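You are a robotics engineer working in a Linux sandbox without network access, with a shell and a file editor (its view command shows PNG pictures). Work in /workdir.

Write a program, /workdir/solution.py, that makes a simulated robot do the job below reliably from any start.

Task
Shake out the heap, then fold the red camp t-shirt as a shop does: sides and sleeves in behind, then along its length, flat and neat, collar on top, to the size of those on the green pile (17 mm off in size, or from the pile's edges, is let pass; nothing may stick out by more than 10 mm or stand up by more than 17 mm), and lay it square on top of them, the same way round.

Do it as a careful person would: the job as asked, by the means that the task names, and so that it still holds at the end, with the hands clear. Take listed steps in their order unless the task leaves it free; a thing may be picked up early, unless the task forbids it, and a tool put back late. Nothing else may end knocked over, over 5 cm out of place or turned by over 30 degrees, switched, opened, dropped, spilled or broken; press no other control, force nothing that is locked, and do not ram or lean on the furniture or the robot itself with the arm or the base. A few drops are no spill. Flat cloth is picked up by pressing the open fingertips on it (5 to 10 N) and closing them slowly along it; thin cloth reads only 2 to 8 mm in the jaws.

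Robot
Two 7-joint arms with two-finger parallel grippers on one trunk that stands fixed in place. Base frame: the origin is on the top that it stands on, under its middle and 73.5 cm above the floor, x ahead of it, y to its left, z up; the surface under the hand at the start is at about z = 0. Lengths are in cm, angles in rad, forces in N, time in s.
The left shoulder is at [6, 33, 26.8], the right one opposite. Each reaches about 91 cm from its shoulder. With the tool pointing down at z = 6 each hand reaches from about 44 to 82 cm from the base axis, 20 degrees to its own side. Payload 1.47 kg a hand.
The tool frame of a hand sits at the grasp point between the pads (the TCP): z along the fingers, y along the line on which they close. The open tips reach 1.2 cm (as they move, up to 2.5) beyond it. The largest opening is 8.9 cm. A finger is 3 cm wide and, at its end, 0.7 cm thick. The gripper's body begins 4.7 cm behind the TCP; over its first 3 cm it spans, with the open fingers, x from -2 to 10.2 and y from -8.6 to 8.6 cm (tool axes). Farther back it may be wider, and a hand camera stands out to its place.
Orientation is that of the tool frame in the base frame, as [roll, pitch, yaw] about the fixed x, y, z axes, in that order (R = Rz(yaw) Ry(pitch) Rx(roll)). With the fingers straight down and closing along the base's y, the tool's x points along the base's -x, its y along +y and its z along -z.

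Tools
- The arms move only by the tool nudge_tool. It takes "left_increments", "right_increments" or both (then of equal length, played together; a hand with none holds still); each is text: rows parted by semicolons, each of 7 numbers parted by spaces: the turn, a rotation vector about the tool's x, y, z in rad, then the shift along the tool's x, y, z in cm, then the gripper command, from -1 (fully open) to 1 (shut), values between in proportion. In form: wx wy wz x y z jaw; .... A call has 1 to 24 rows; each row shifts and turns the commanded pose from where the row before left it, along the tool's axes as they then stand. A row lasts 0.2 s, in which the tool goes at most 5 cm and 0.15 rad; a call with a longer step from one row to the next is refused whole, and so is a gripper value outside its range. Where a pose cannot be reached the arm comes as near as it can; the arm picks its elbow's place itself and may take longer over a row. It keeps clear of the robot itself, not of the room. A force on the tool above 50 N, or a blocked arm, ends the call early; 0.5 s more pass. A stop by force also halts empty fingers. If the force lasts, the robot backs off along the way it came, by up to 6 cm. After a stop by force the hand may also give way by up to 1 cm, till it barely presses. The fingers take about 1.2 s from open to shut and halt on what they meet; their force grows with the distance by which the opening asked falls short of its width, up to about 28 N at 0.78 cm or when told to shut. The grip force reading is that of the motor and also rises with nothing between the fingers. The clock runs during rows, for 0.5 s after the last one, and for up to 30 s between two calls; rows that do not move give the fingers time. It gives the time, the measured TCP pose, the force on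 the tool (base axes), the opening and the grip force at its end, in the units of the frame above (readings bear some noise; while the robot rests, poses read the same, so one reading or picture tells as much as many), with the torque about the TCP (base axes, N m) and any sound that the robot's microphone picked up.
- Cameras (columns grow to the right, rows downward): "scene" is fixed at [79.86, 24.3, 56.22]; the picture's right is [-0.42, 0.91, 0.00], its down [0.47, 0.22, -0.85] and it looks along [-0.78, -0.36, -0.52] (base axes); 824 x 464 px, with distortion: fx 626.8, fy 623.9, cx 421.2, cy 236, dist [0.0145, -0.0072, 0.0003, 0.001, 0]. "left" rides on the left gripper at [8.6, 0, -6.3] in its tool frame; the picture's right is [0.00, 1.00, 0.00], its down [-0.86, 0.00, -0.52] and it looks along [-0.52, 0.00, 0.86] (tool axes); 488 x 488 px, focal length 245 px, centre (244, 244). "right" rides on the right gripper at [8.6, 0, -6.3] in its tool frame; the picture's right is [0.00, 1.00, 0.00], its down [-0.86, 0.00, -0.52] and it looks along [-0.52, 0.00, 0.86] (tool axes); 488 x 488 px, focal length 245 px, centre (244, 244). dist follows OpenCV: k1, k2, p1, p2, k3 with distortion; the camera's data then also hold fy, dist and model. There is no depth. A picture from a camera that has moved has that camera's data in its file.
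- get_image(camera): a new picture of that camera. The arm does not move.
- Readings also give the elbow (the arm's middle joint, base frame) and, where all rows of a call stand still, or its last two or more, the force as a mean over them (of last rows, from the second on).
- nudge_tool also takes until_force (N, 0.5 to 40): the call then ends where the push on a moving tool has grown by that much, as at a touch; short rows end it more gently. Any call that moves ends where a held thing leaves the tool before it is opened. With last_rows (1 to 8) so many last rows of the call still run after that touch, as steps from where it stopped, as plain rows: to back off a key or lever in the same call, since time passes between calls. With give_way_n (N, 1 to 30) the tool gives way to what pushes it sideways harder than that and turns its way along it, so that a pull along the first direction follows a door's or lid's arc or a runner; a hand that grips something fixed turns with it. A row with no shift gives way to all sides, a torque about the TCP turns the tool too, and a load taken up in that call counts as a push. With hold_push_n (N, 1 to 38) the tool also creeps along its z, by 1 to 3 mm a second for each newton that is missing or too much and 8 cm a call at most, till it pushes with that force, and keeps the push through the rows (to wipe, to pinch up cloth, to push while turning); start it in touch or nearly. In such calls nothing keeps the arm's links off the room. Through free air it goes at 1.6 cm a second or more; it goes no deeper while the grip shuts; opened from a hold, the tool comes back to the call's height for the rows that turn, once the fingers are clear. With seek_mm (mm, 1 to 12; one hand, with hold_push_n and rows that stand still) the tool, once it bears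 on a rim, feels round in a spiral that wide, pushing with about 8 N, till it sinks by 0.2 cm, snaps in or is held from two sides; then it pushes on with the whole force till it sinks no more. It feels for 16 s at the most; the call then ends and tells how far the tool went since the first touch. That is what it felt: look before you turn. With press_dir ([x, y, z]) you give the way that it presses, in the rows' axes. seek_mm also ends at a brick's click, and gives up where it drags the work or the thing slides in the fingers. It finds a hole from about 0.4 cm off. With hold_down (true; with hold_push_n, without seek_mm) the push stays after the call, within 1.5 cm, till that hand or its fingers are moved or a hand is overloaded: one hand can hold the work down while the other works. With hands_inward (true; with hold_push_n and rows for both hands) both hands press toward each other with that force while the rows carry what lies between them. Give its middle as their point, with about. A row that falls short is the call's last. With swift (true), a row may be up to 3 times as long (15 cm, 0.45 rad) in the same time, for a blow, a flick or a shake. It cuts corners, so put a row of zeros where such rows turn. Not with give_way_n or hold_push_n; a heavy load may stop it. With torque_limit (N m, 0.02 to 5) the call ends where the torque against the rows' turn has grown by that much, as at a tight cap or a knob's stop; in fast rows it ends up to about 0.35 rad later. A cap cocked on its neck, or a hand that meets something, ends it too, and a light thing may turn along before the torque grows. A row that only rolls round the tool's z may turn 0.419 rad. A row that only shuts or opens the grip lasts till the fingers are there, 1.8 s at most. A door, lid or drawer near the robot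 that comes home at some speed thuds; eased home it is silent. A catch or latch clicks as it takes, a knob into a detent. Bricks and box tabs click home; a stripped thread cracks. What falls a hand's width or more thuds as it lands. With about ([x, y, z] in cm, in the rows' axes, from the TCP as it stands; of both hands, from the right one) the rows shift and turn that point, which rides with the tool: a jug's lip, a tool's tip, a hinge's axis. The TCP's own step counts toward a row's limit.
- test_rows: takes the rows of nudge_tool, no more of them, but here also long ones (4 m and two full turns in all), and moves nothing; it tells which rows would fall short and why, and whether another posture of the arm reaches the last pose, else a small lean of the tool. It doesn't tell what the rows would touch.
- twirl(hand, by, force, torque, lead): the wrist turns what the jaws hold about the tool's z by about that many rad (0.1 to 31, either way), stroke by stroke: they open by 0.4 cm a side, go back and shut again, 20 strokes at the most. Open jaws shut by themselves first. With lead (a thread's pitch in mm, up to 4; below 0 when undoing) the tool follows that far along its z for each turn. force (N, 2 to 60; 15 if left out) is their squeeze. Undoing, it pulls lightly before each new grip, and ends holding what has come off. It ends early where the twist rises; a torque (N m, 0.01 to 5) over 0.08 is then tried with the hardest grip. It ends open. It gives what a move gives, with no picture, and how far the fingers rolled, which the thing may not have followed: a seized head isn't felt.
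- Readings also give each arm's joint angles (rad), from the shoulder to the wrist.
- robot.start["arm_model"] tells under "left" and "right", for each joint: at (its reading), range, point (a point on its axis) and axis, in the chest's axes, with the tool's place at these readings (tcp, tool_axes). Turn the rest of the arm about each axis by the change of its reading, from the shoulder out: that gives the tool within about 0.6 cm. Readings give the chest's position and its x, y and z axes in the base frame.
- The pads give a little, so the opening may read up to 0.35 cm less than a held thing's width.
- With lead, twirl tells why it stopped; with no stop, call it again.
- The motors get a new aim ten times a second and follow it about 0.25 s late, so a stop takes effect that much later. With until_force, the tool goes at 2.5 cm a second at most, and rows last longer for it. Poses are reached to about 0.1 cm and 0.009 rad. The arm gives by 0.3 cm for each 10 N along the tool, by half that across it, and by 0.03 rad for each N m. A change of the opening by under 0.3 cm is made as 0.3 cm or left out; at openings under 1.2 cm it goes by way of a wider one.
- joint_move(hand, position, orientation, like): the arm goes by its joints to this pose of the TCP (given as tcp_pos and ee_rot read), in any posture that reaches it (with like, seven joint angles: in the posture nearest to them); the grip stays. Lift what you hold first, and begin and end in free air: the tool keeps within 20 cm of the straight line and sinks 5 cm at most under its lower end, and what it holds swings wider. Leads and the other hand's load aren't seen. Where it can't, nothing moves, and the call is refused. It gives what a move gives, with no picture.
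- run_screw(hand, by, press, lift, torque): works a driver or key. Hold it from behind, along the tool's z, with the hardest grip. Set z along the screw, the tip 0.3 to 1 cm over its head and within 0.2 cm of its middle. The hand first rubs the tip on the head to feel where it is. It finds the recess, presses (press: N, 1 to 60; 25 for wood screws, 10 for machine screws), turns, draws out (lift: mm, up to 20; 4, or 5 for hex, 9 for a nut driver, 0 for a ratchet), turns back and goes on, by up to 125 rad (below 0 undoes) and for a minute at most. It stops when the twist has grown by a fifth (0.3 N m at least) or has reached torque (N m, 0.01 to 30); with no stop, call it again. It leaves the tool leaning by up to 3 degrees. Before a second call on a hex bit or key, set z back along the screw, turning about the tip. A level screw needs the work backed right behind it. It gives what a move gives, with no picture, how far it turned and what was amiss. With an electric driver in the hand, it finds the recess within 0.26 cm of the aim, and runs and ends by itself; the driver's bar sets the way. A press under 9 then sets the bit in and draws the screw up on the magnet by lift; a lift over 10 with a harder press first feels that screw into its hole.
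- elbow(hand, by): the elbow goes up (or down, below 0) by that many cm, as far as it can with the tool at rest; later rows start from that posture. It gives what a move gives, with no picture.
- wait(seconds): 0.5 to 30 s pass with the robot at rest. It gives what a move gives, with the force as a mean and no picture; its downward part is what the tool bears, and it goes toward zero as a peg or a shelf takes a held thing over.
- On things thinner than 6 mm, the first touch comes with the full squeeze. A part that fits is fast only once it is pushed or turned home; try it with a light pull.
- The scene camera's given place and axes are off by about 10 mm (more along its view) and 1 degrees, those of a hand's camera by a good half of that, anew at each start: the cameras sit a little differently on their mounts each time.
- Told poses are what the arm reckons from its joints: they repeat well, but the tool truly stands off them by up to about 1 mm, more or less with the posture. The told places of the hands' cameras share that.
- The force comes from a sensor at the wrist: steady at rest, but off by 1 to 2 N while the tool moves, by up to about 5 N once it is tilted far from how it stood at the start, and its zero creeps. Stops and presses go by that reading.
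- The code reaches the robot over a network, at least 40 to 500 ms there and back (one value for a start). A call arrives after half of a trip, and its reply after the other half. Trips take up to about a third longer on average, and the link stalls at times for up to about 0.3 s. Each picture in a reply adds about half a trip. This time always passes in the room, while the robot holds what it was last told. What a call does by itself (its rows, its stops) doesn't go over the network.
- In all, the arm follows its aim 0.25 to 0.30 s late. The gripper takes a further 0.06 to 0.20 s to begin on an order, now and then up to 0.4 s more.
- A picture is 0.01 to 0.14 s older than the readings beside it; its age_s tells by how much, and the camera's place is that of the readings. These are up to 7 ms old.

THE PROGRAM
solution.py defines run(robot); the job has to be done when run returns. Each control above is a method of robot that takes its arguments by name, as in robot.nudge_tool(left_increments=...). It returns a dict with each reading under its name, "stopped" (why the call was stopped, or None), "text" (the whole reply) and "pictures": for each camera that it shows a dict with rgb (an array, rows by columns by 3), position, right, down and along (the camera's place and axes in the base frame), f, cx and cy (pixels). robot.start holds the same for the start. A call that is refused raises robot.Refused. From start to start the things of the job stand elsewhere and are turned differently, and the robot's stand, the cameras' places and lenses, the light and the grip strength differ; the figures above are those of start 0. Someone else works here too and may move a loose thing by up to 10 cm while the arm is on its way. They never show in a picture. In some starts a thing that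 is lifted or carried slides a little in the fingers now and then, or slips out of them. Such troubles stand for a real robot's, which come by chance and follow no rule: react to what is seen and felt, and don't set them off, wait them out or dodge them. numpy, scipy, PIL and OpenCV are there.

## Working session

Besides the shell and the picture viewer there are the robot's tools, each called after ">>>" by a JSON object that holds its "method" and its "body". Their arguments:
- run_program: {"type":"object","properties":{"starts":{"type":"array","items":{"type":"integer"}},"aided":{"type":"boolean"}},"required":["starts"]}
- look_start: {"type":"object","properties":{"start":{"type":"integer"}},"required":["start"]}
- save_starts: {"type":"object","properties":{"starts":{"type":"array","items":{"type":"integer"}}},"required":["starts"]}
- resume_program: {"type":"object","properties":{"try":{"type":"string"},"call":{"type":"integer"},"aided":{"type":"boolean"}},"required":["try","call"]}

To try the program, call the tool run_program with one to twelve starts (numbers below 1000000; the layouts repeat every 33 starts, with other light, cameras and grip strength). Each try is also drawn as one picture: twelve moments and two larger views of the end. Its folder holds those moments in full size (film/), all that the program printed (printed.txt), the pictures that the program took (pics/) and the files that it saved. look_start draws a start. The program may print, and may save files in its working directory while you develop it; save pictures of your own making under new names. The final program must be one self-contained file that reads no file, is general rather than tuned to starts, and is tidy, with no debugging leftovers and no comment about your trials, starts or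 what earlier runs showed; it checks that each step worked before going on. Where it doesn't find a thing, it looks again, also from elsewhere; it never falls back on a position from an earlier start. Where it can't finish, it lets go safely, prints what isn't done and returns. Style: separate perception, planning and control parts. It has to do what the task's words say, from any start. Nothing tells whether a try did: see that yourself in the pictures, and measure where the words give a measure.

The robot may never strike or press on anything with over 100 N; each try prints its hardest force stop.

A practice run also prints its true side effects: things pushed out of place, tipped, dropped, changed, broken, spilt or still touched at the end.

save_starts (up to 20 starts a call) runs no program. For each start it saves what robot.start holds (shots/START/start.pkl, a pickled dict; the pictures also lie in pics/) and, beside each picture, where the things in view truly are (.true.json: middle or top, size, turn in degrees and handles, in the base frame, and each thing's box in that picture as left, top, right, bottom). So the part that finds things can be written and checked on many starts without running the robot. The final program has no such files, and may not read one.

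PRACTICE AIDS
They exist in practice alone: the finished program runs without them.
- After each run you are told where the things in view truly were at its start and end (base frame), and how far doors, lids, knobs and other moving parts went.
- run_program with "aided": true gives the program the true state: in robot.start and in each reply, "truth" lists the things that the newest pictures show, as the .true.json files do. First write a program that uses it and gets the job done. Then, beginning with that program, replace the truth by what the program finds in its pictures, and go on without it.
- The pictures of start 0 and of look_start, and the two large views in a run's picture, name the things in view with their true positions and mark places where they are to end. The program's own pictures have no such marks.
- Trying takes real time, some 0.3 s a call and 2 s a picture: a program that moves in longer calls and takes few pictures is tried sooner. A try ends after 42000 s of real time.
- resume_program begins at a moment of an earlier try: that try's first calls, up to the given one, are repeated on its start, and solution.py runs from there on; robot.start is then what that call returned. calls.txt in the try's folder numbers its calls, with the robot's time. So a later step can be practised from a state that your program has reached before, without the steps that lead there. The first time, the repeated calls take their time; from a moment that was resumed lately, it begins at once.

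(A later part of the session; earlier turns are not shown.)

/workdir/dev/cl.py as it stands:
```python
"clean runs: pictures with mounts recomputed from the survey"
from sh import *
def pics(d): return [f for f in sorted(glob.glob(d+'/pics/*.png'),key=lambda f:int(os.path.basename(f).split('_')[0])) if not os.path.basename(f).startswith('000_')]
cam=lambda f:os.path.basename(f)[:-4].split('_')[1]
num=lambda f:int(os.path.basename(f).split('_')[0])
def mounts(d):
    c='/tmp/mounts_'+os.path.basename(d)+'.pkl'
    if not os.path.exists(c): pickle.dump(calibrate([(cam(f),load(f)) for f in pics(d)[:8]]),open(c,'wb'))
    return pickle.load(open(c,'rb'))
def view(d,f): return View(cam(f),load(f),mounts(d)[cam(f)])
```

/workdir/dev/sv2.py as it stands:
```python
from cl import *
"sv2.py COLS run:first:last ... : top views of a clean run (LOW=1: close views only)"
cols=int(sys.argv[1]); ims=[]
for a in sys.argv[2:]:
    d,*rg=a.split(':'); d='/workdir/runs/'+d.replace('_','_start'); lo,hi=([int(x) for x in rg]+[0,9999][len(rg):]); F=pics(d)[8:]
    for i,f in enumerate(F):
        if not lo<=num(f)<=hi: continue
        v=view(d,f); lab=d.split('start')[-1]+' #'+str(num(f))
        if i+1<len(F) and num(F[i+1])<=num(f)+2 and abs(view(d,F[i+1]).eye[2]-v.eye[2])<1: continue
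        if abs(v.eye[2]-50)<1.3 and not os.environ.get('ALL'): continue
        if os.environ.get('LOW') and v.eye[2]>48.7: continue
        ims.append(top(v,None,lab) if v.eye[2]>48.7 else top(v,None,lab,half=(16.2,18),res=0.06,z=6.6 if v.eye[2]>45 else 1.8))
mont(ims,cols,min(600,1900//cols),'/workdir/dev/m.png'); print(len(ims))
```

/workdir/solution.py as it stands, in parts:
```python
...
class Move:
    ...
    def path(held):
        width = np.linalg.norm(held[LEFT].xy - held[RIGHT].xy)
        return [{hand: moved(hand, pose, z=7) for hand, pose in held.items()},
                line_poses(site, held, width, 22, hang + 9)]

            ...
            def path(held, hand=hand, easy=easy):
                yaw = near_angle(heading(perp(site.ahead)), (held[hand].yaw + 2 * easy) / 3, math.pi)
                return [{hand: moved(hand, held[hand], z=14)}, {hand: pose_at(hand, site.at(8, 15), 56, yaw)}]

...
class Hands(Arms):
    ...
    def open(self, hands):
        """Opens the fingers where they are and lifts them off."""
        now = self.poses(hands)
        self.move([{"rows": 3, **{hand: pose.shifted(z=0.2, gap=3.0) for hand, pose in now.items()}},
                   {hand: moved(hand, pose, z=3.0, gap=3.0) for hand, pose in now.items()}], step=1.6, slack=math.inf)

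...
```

View /workdir/dev/m.png

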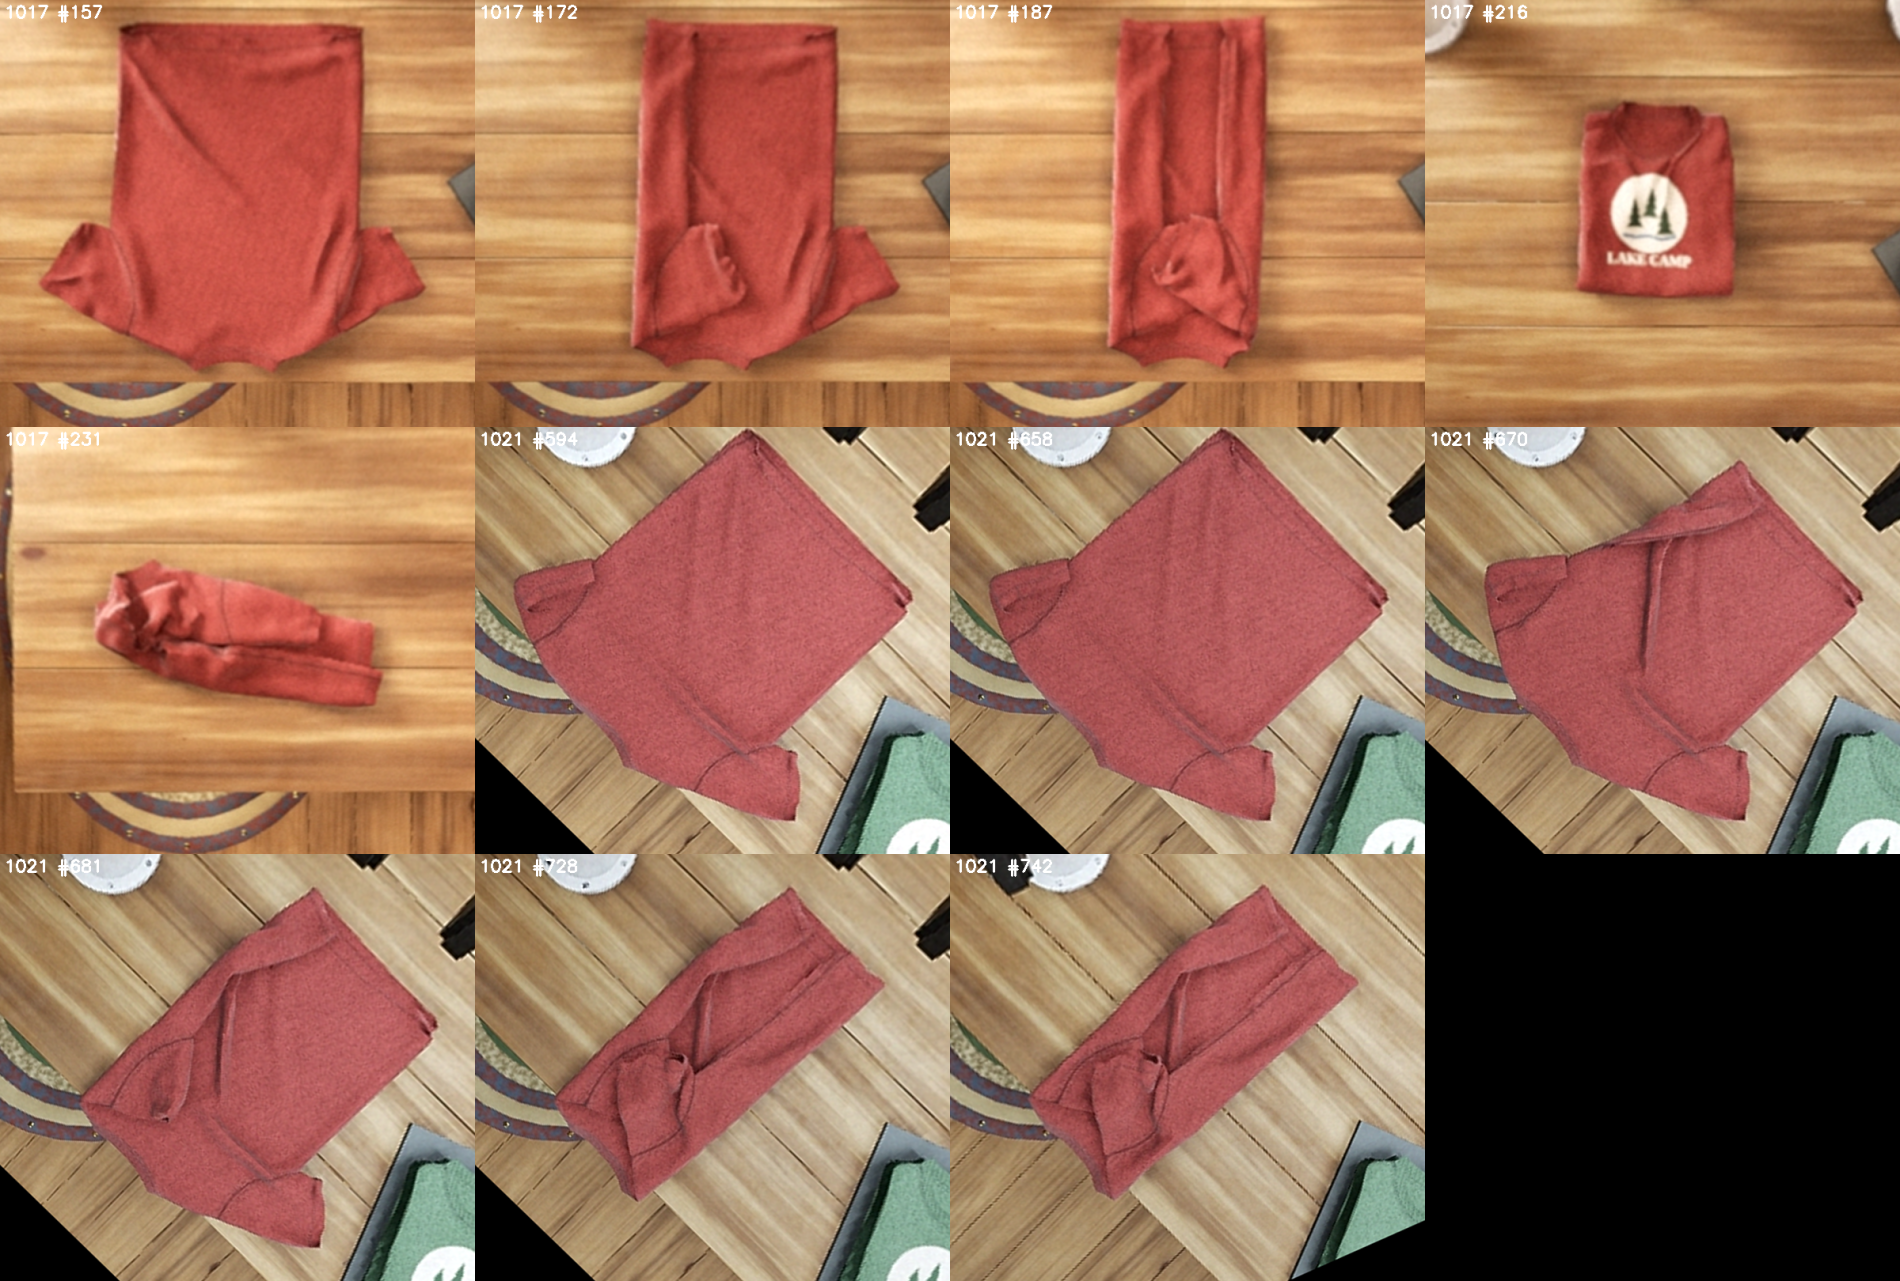

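```bash
cd /workdir; python3 - <<'E'
import glob,os
for s,rg in ((1017,[(215,231)]),(1021,[(728,782)])):
    d=f'runs/055_start{s}'
    P=sorted(int(os.path.basename(f).split('_')[0]) for f in glob.glob(d+'/pics/*.png') if not os.path.basename(f).startswith('000'))
    C=[l.split() for l in open(d+'/calls.txt')]
    G=[i for i,c in enumerate(C) if c[3]=='get_image']; print(s,len(P),len(G))
    m=dict(zip(P,G))
    for a,b in rg: print('; '.join(f"{c[0]} {c[1]} {c[3]}" for c in C[m[a]:m[b]+1]))
E
cd dev; python3 sv2.py 4 055_1021:740:795 055_1016:270:999; grep -n -i -E "open\(|pickle|truth|debug|start [0-9]|TODO" /workdir/solution.py; python3 -m pyflakes /workdir/solution.py 2>&1 | head -3
```

```text
1017 132 132
181 347.0 get_image; 182 347.4 get_image; 183 351.0 joint_move; 184 351.1 test_rows; 185 352.9 nudge_tool; 186 355.9 nudge_tool; 187 359.6 nudge_tool; 188 362.6 nudge_tool; 189 368.0 nudge_tool; 190 368.1 test_rows; 191 370.1 nudge_tool; 192 371.4 nudge_tool; 193 374.6 joint_move; 194 374.7 get_image; 195 377.0 joint_move; 196 377.1 get_image
1021 99 99
535 1080.2 get_image; 536 1082.9 joint_move; 537 1085.5 joint_move; 538 1086.4 joint_move; 539 1087.4 joint_move; 540 1087.5 test_rows; 541 1089.3 nudge_tool; 542 1091.5 nudge_tool; 543 1094.1 nudge_tool; 544 1096.1 nudge_tool; 545 1097.7 joint_move; 546 1100.4 joint_move; 547 1103.1 joint_move; 548 1103.2 get_image; 549 1103.6 get_image; 550 1105.6 joint_move; 551 1105.7 test_rows; 552 1107.5 nudge_tool; 553 1110.5 nudge_tool; 554 1115.4 nudge_tool; 555 1118.5 nudge_tool; 556 1123.9 nudge_tool; 557 1124.0 test_rows; 558 1126.0 nudge_tool; 559 1127.3 nudge_tool; 560 1130.6 joint_move; 561 1130.7 get_image; 562 1133.6 joint_move; 563 1133.7 test_rows; 564 1135.5 nudge_tool; 565 1138.5 nudge_tool; 566 1142.0 nudge_tool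; 567 1145.0 nudge_tool; 568 1151.2 nudge_tool; 569 1153.8 joint_move; 570 1153.9 get_image; 571 1156.7 joint_move; 572 1156.8 test_rows; 573 1158.6 nudge_tool; 574 1161.7 nudge_tool; 575 1165.2 nudge_tool; 576 1167.3 nudge_tool; 577 1169.6 nudge_tool; 578 1174.3 nudge_tool; 579 1174.4 test_rows; 580 1174.5 test_rows; 581 1177.3 nudge_tool; 582 1178.7 nudge_tool; 583 1182.4 joint_move; 584 1185.2 joint_move; 585 1185.2 get_image; 586 1186.7 joint_move; 587 1186.8 get_image; 588 1187.2 get_image
9
1247:            self.open(held)
1273:    def open(self, hands):
1627:                    self.hands.open(others)
1631:                    self.hands.open([carrier])
python3.13: No module named pyflakes
```

View /workdir/dev/m.png

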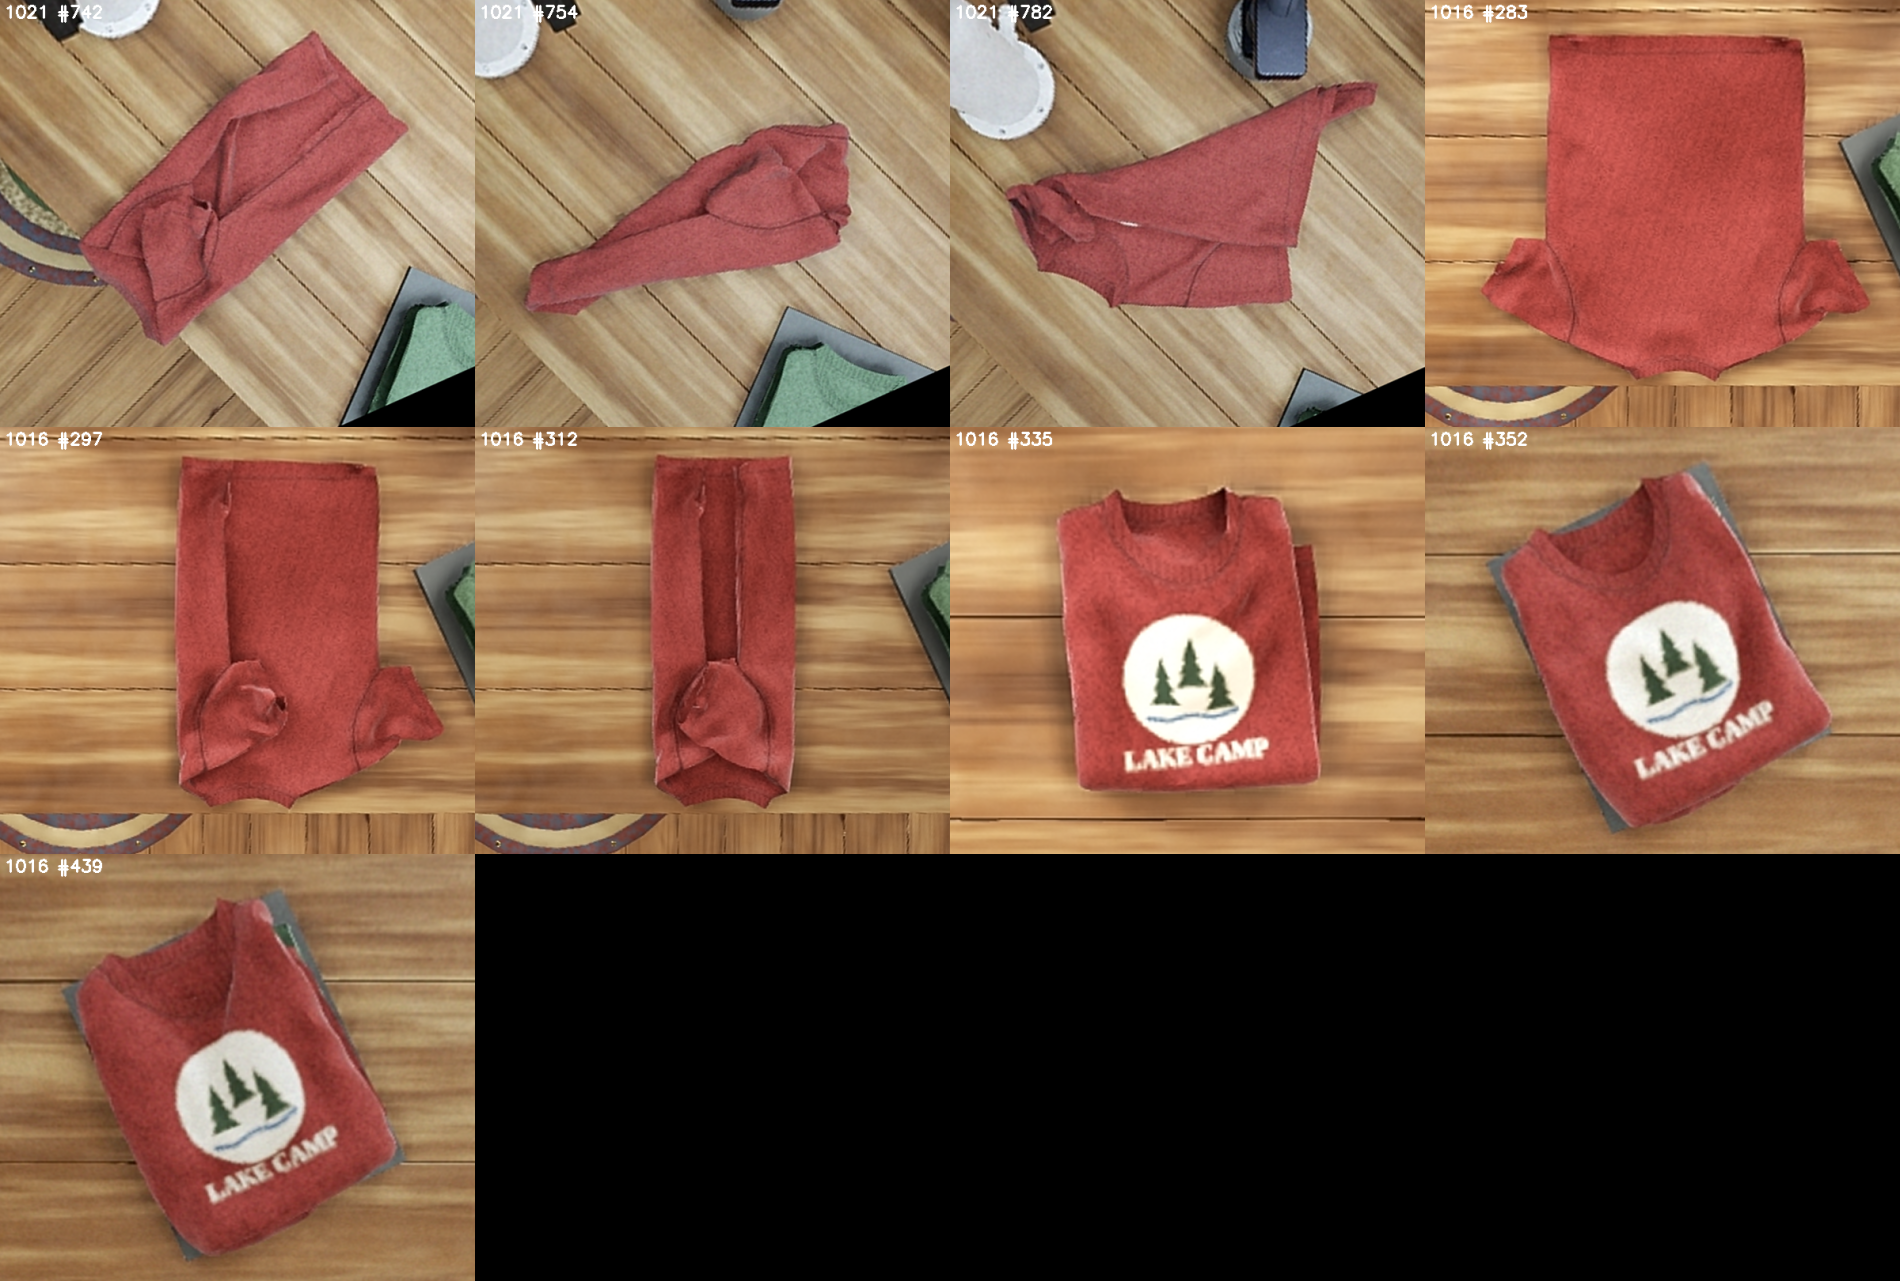

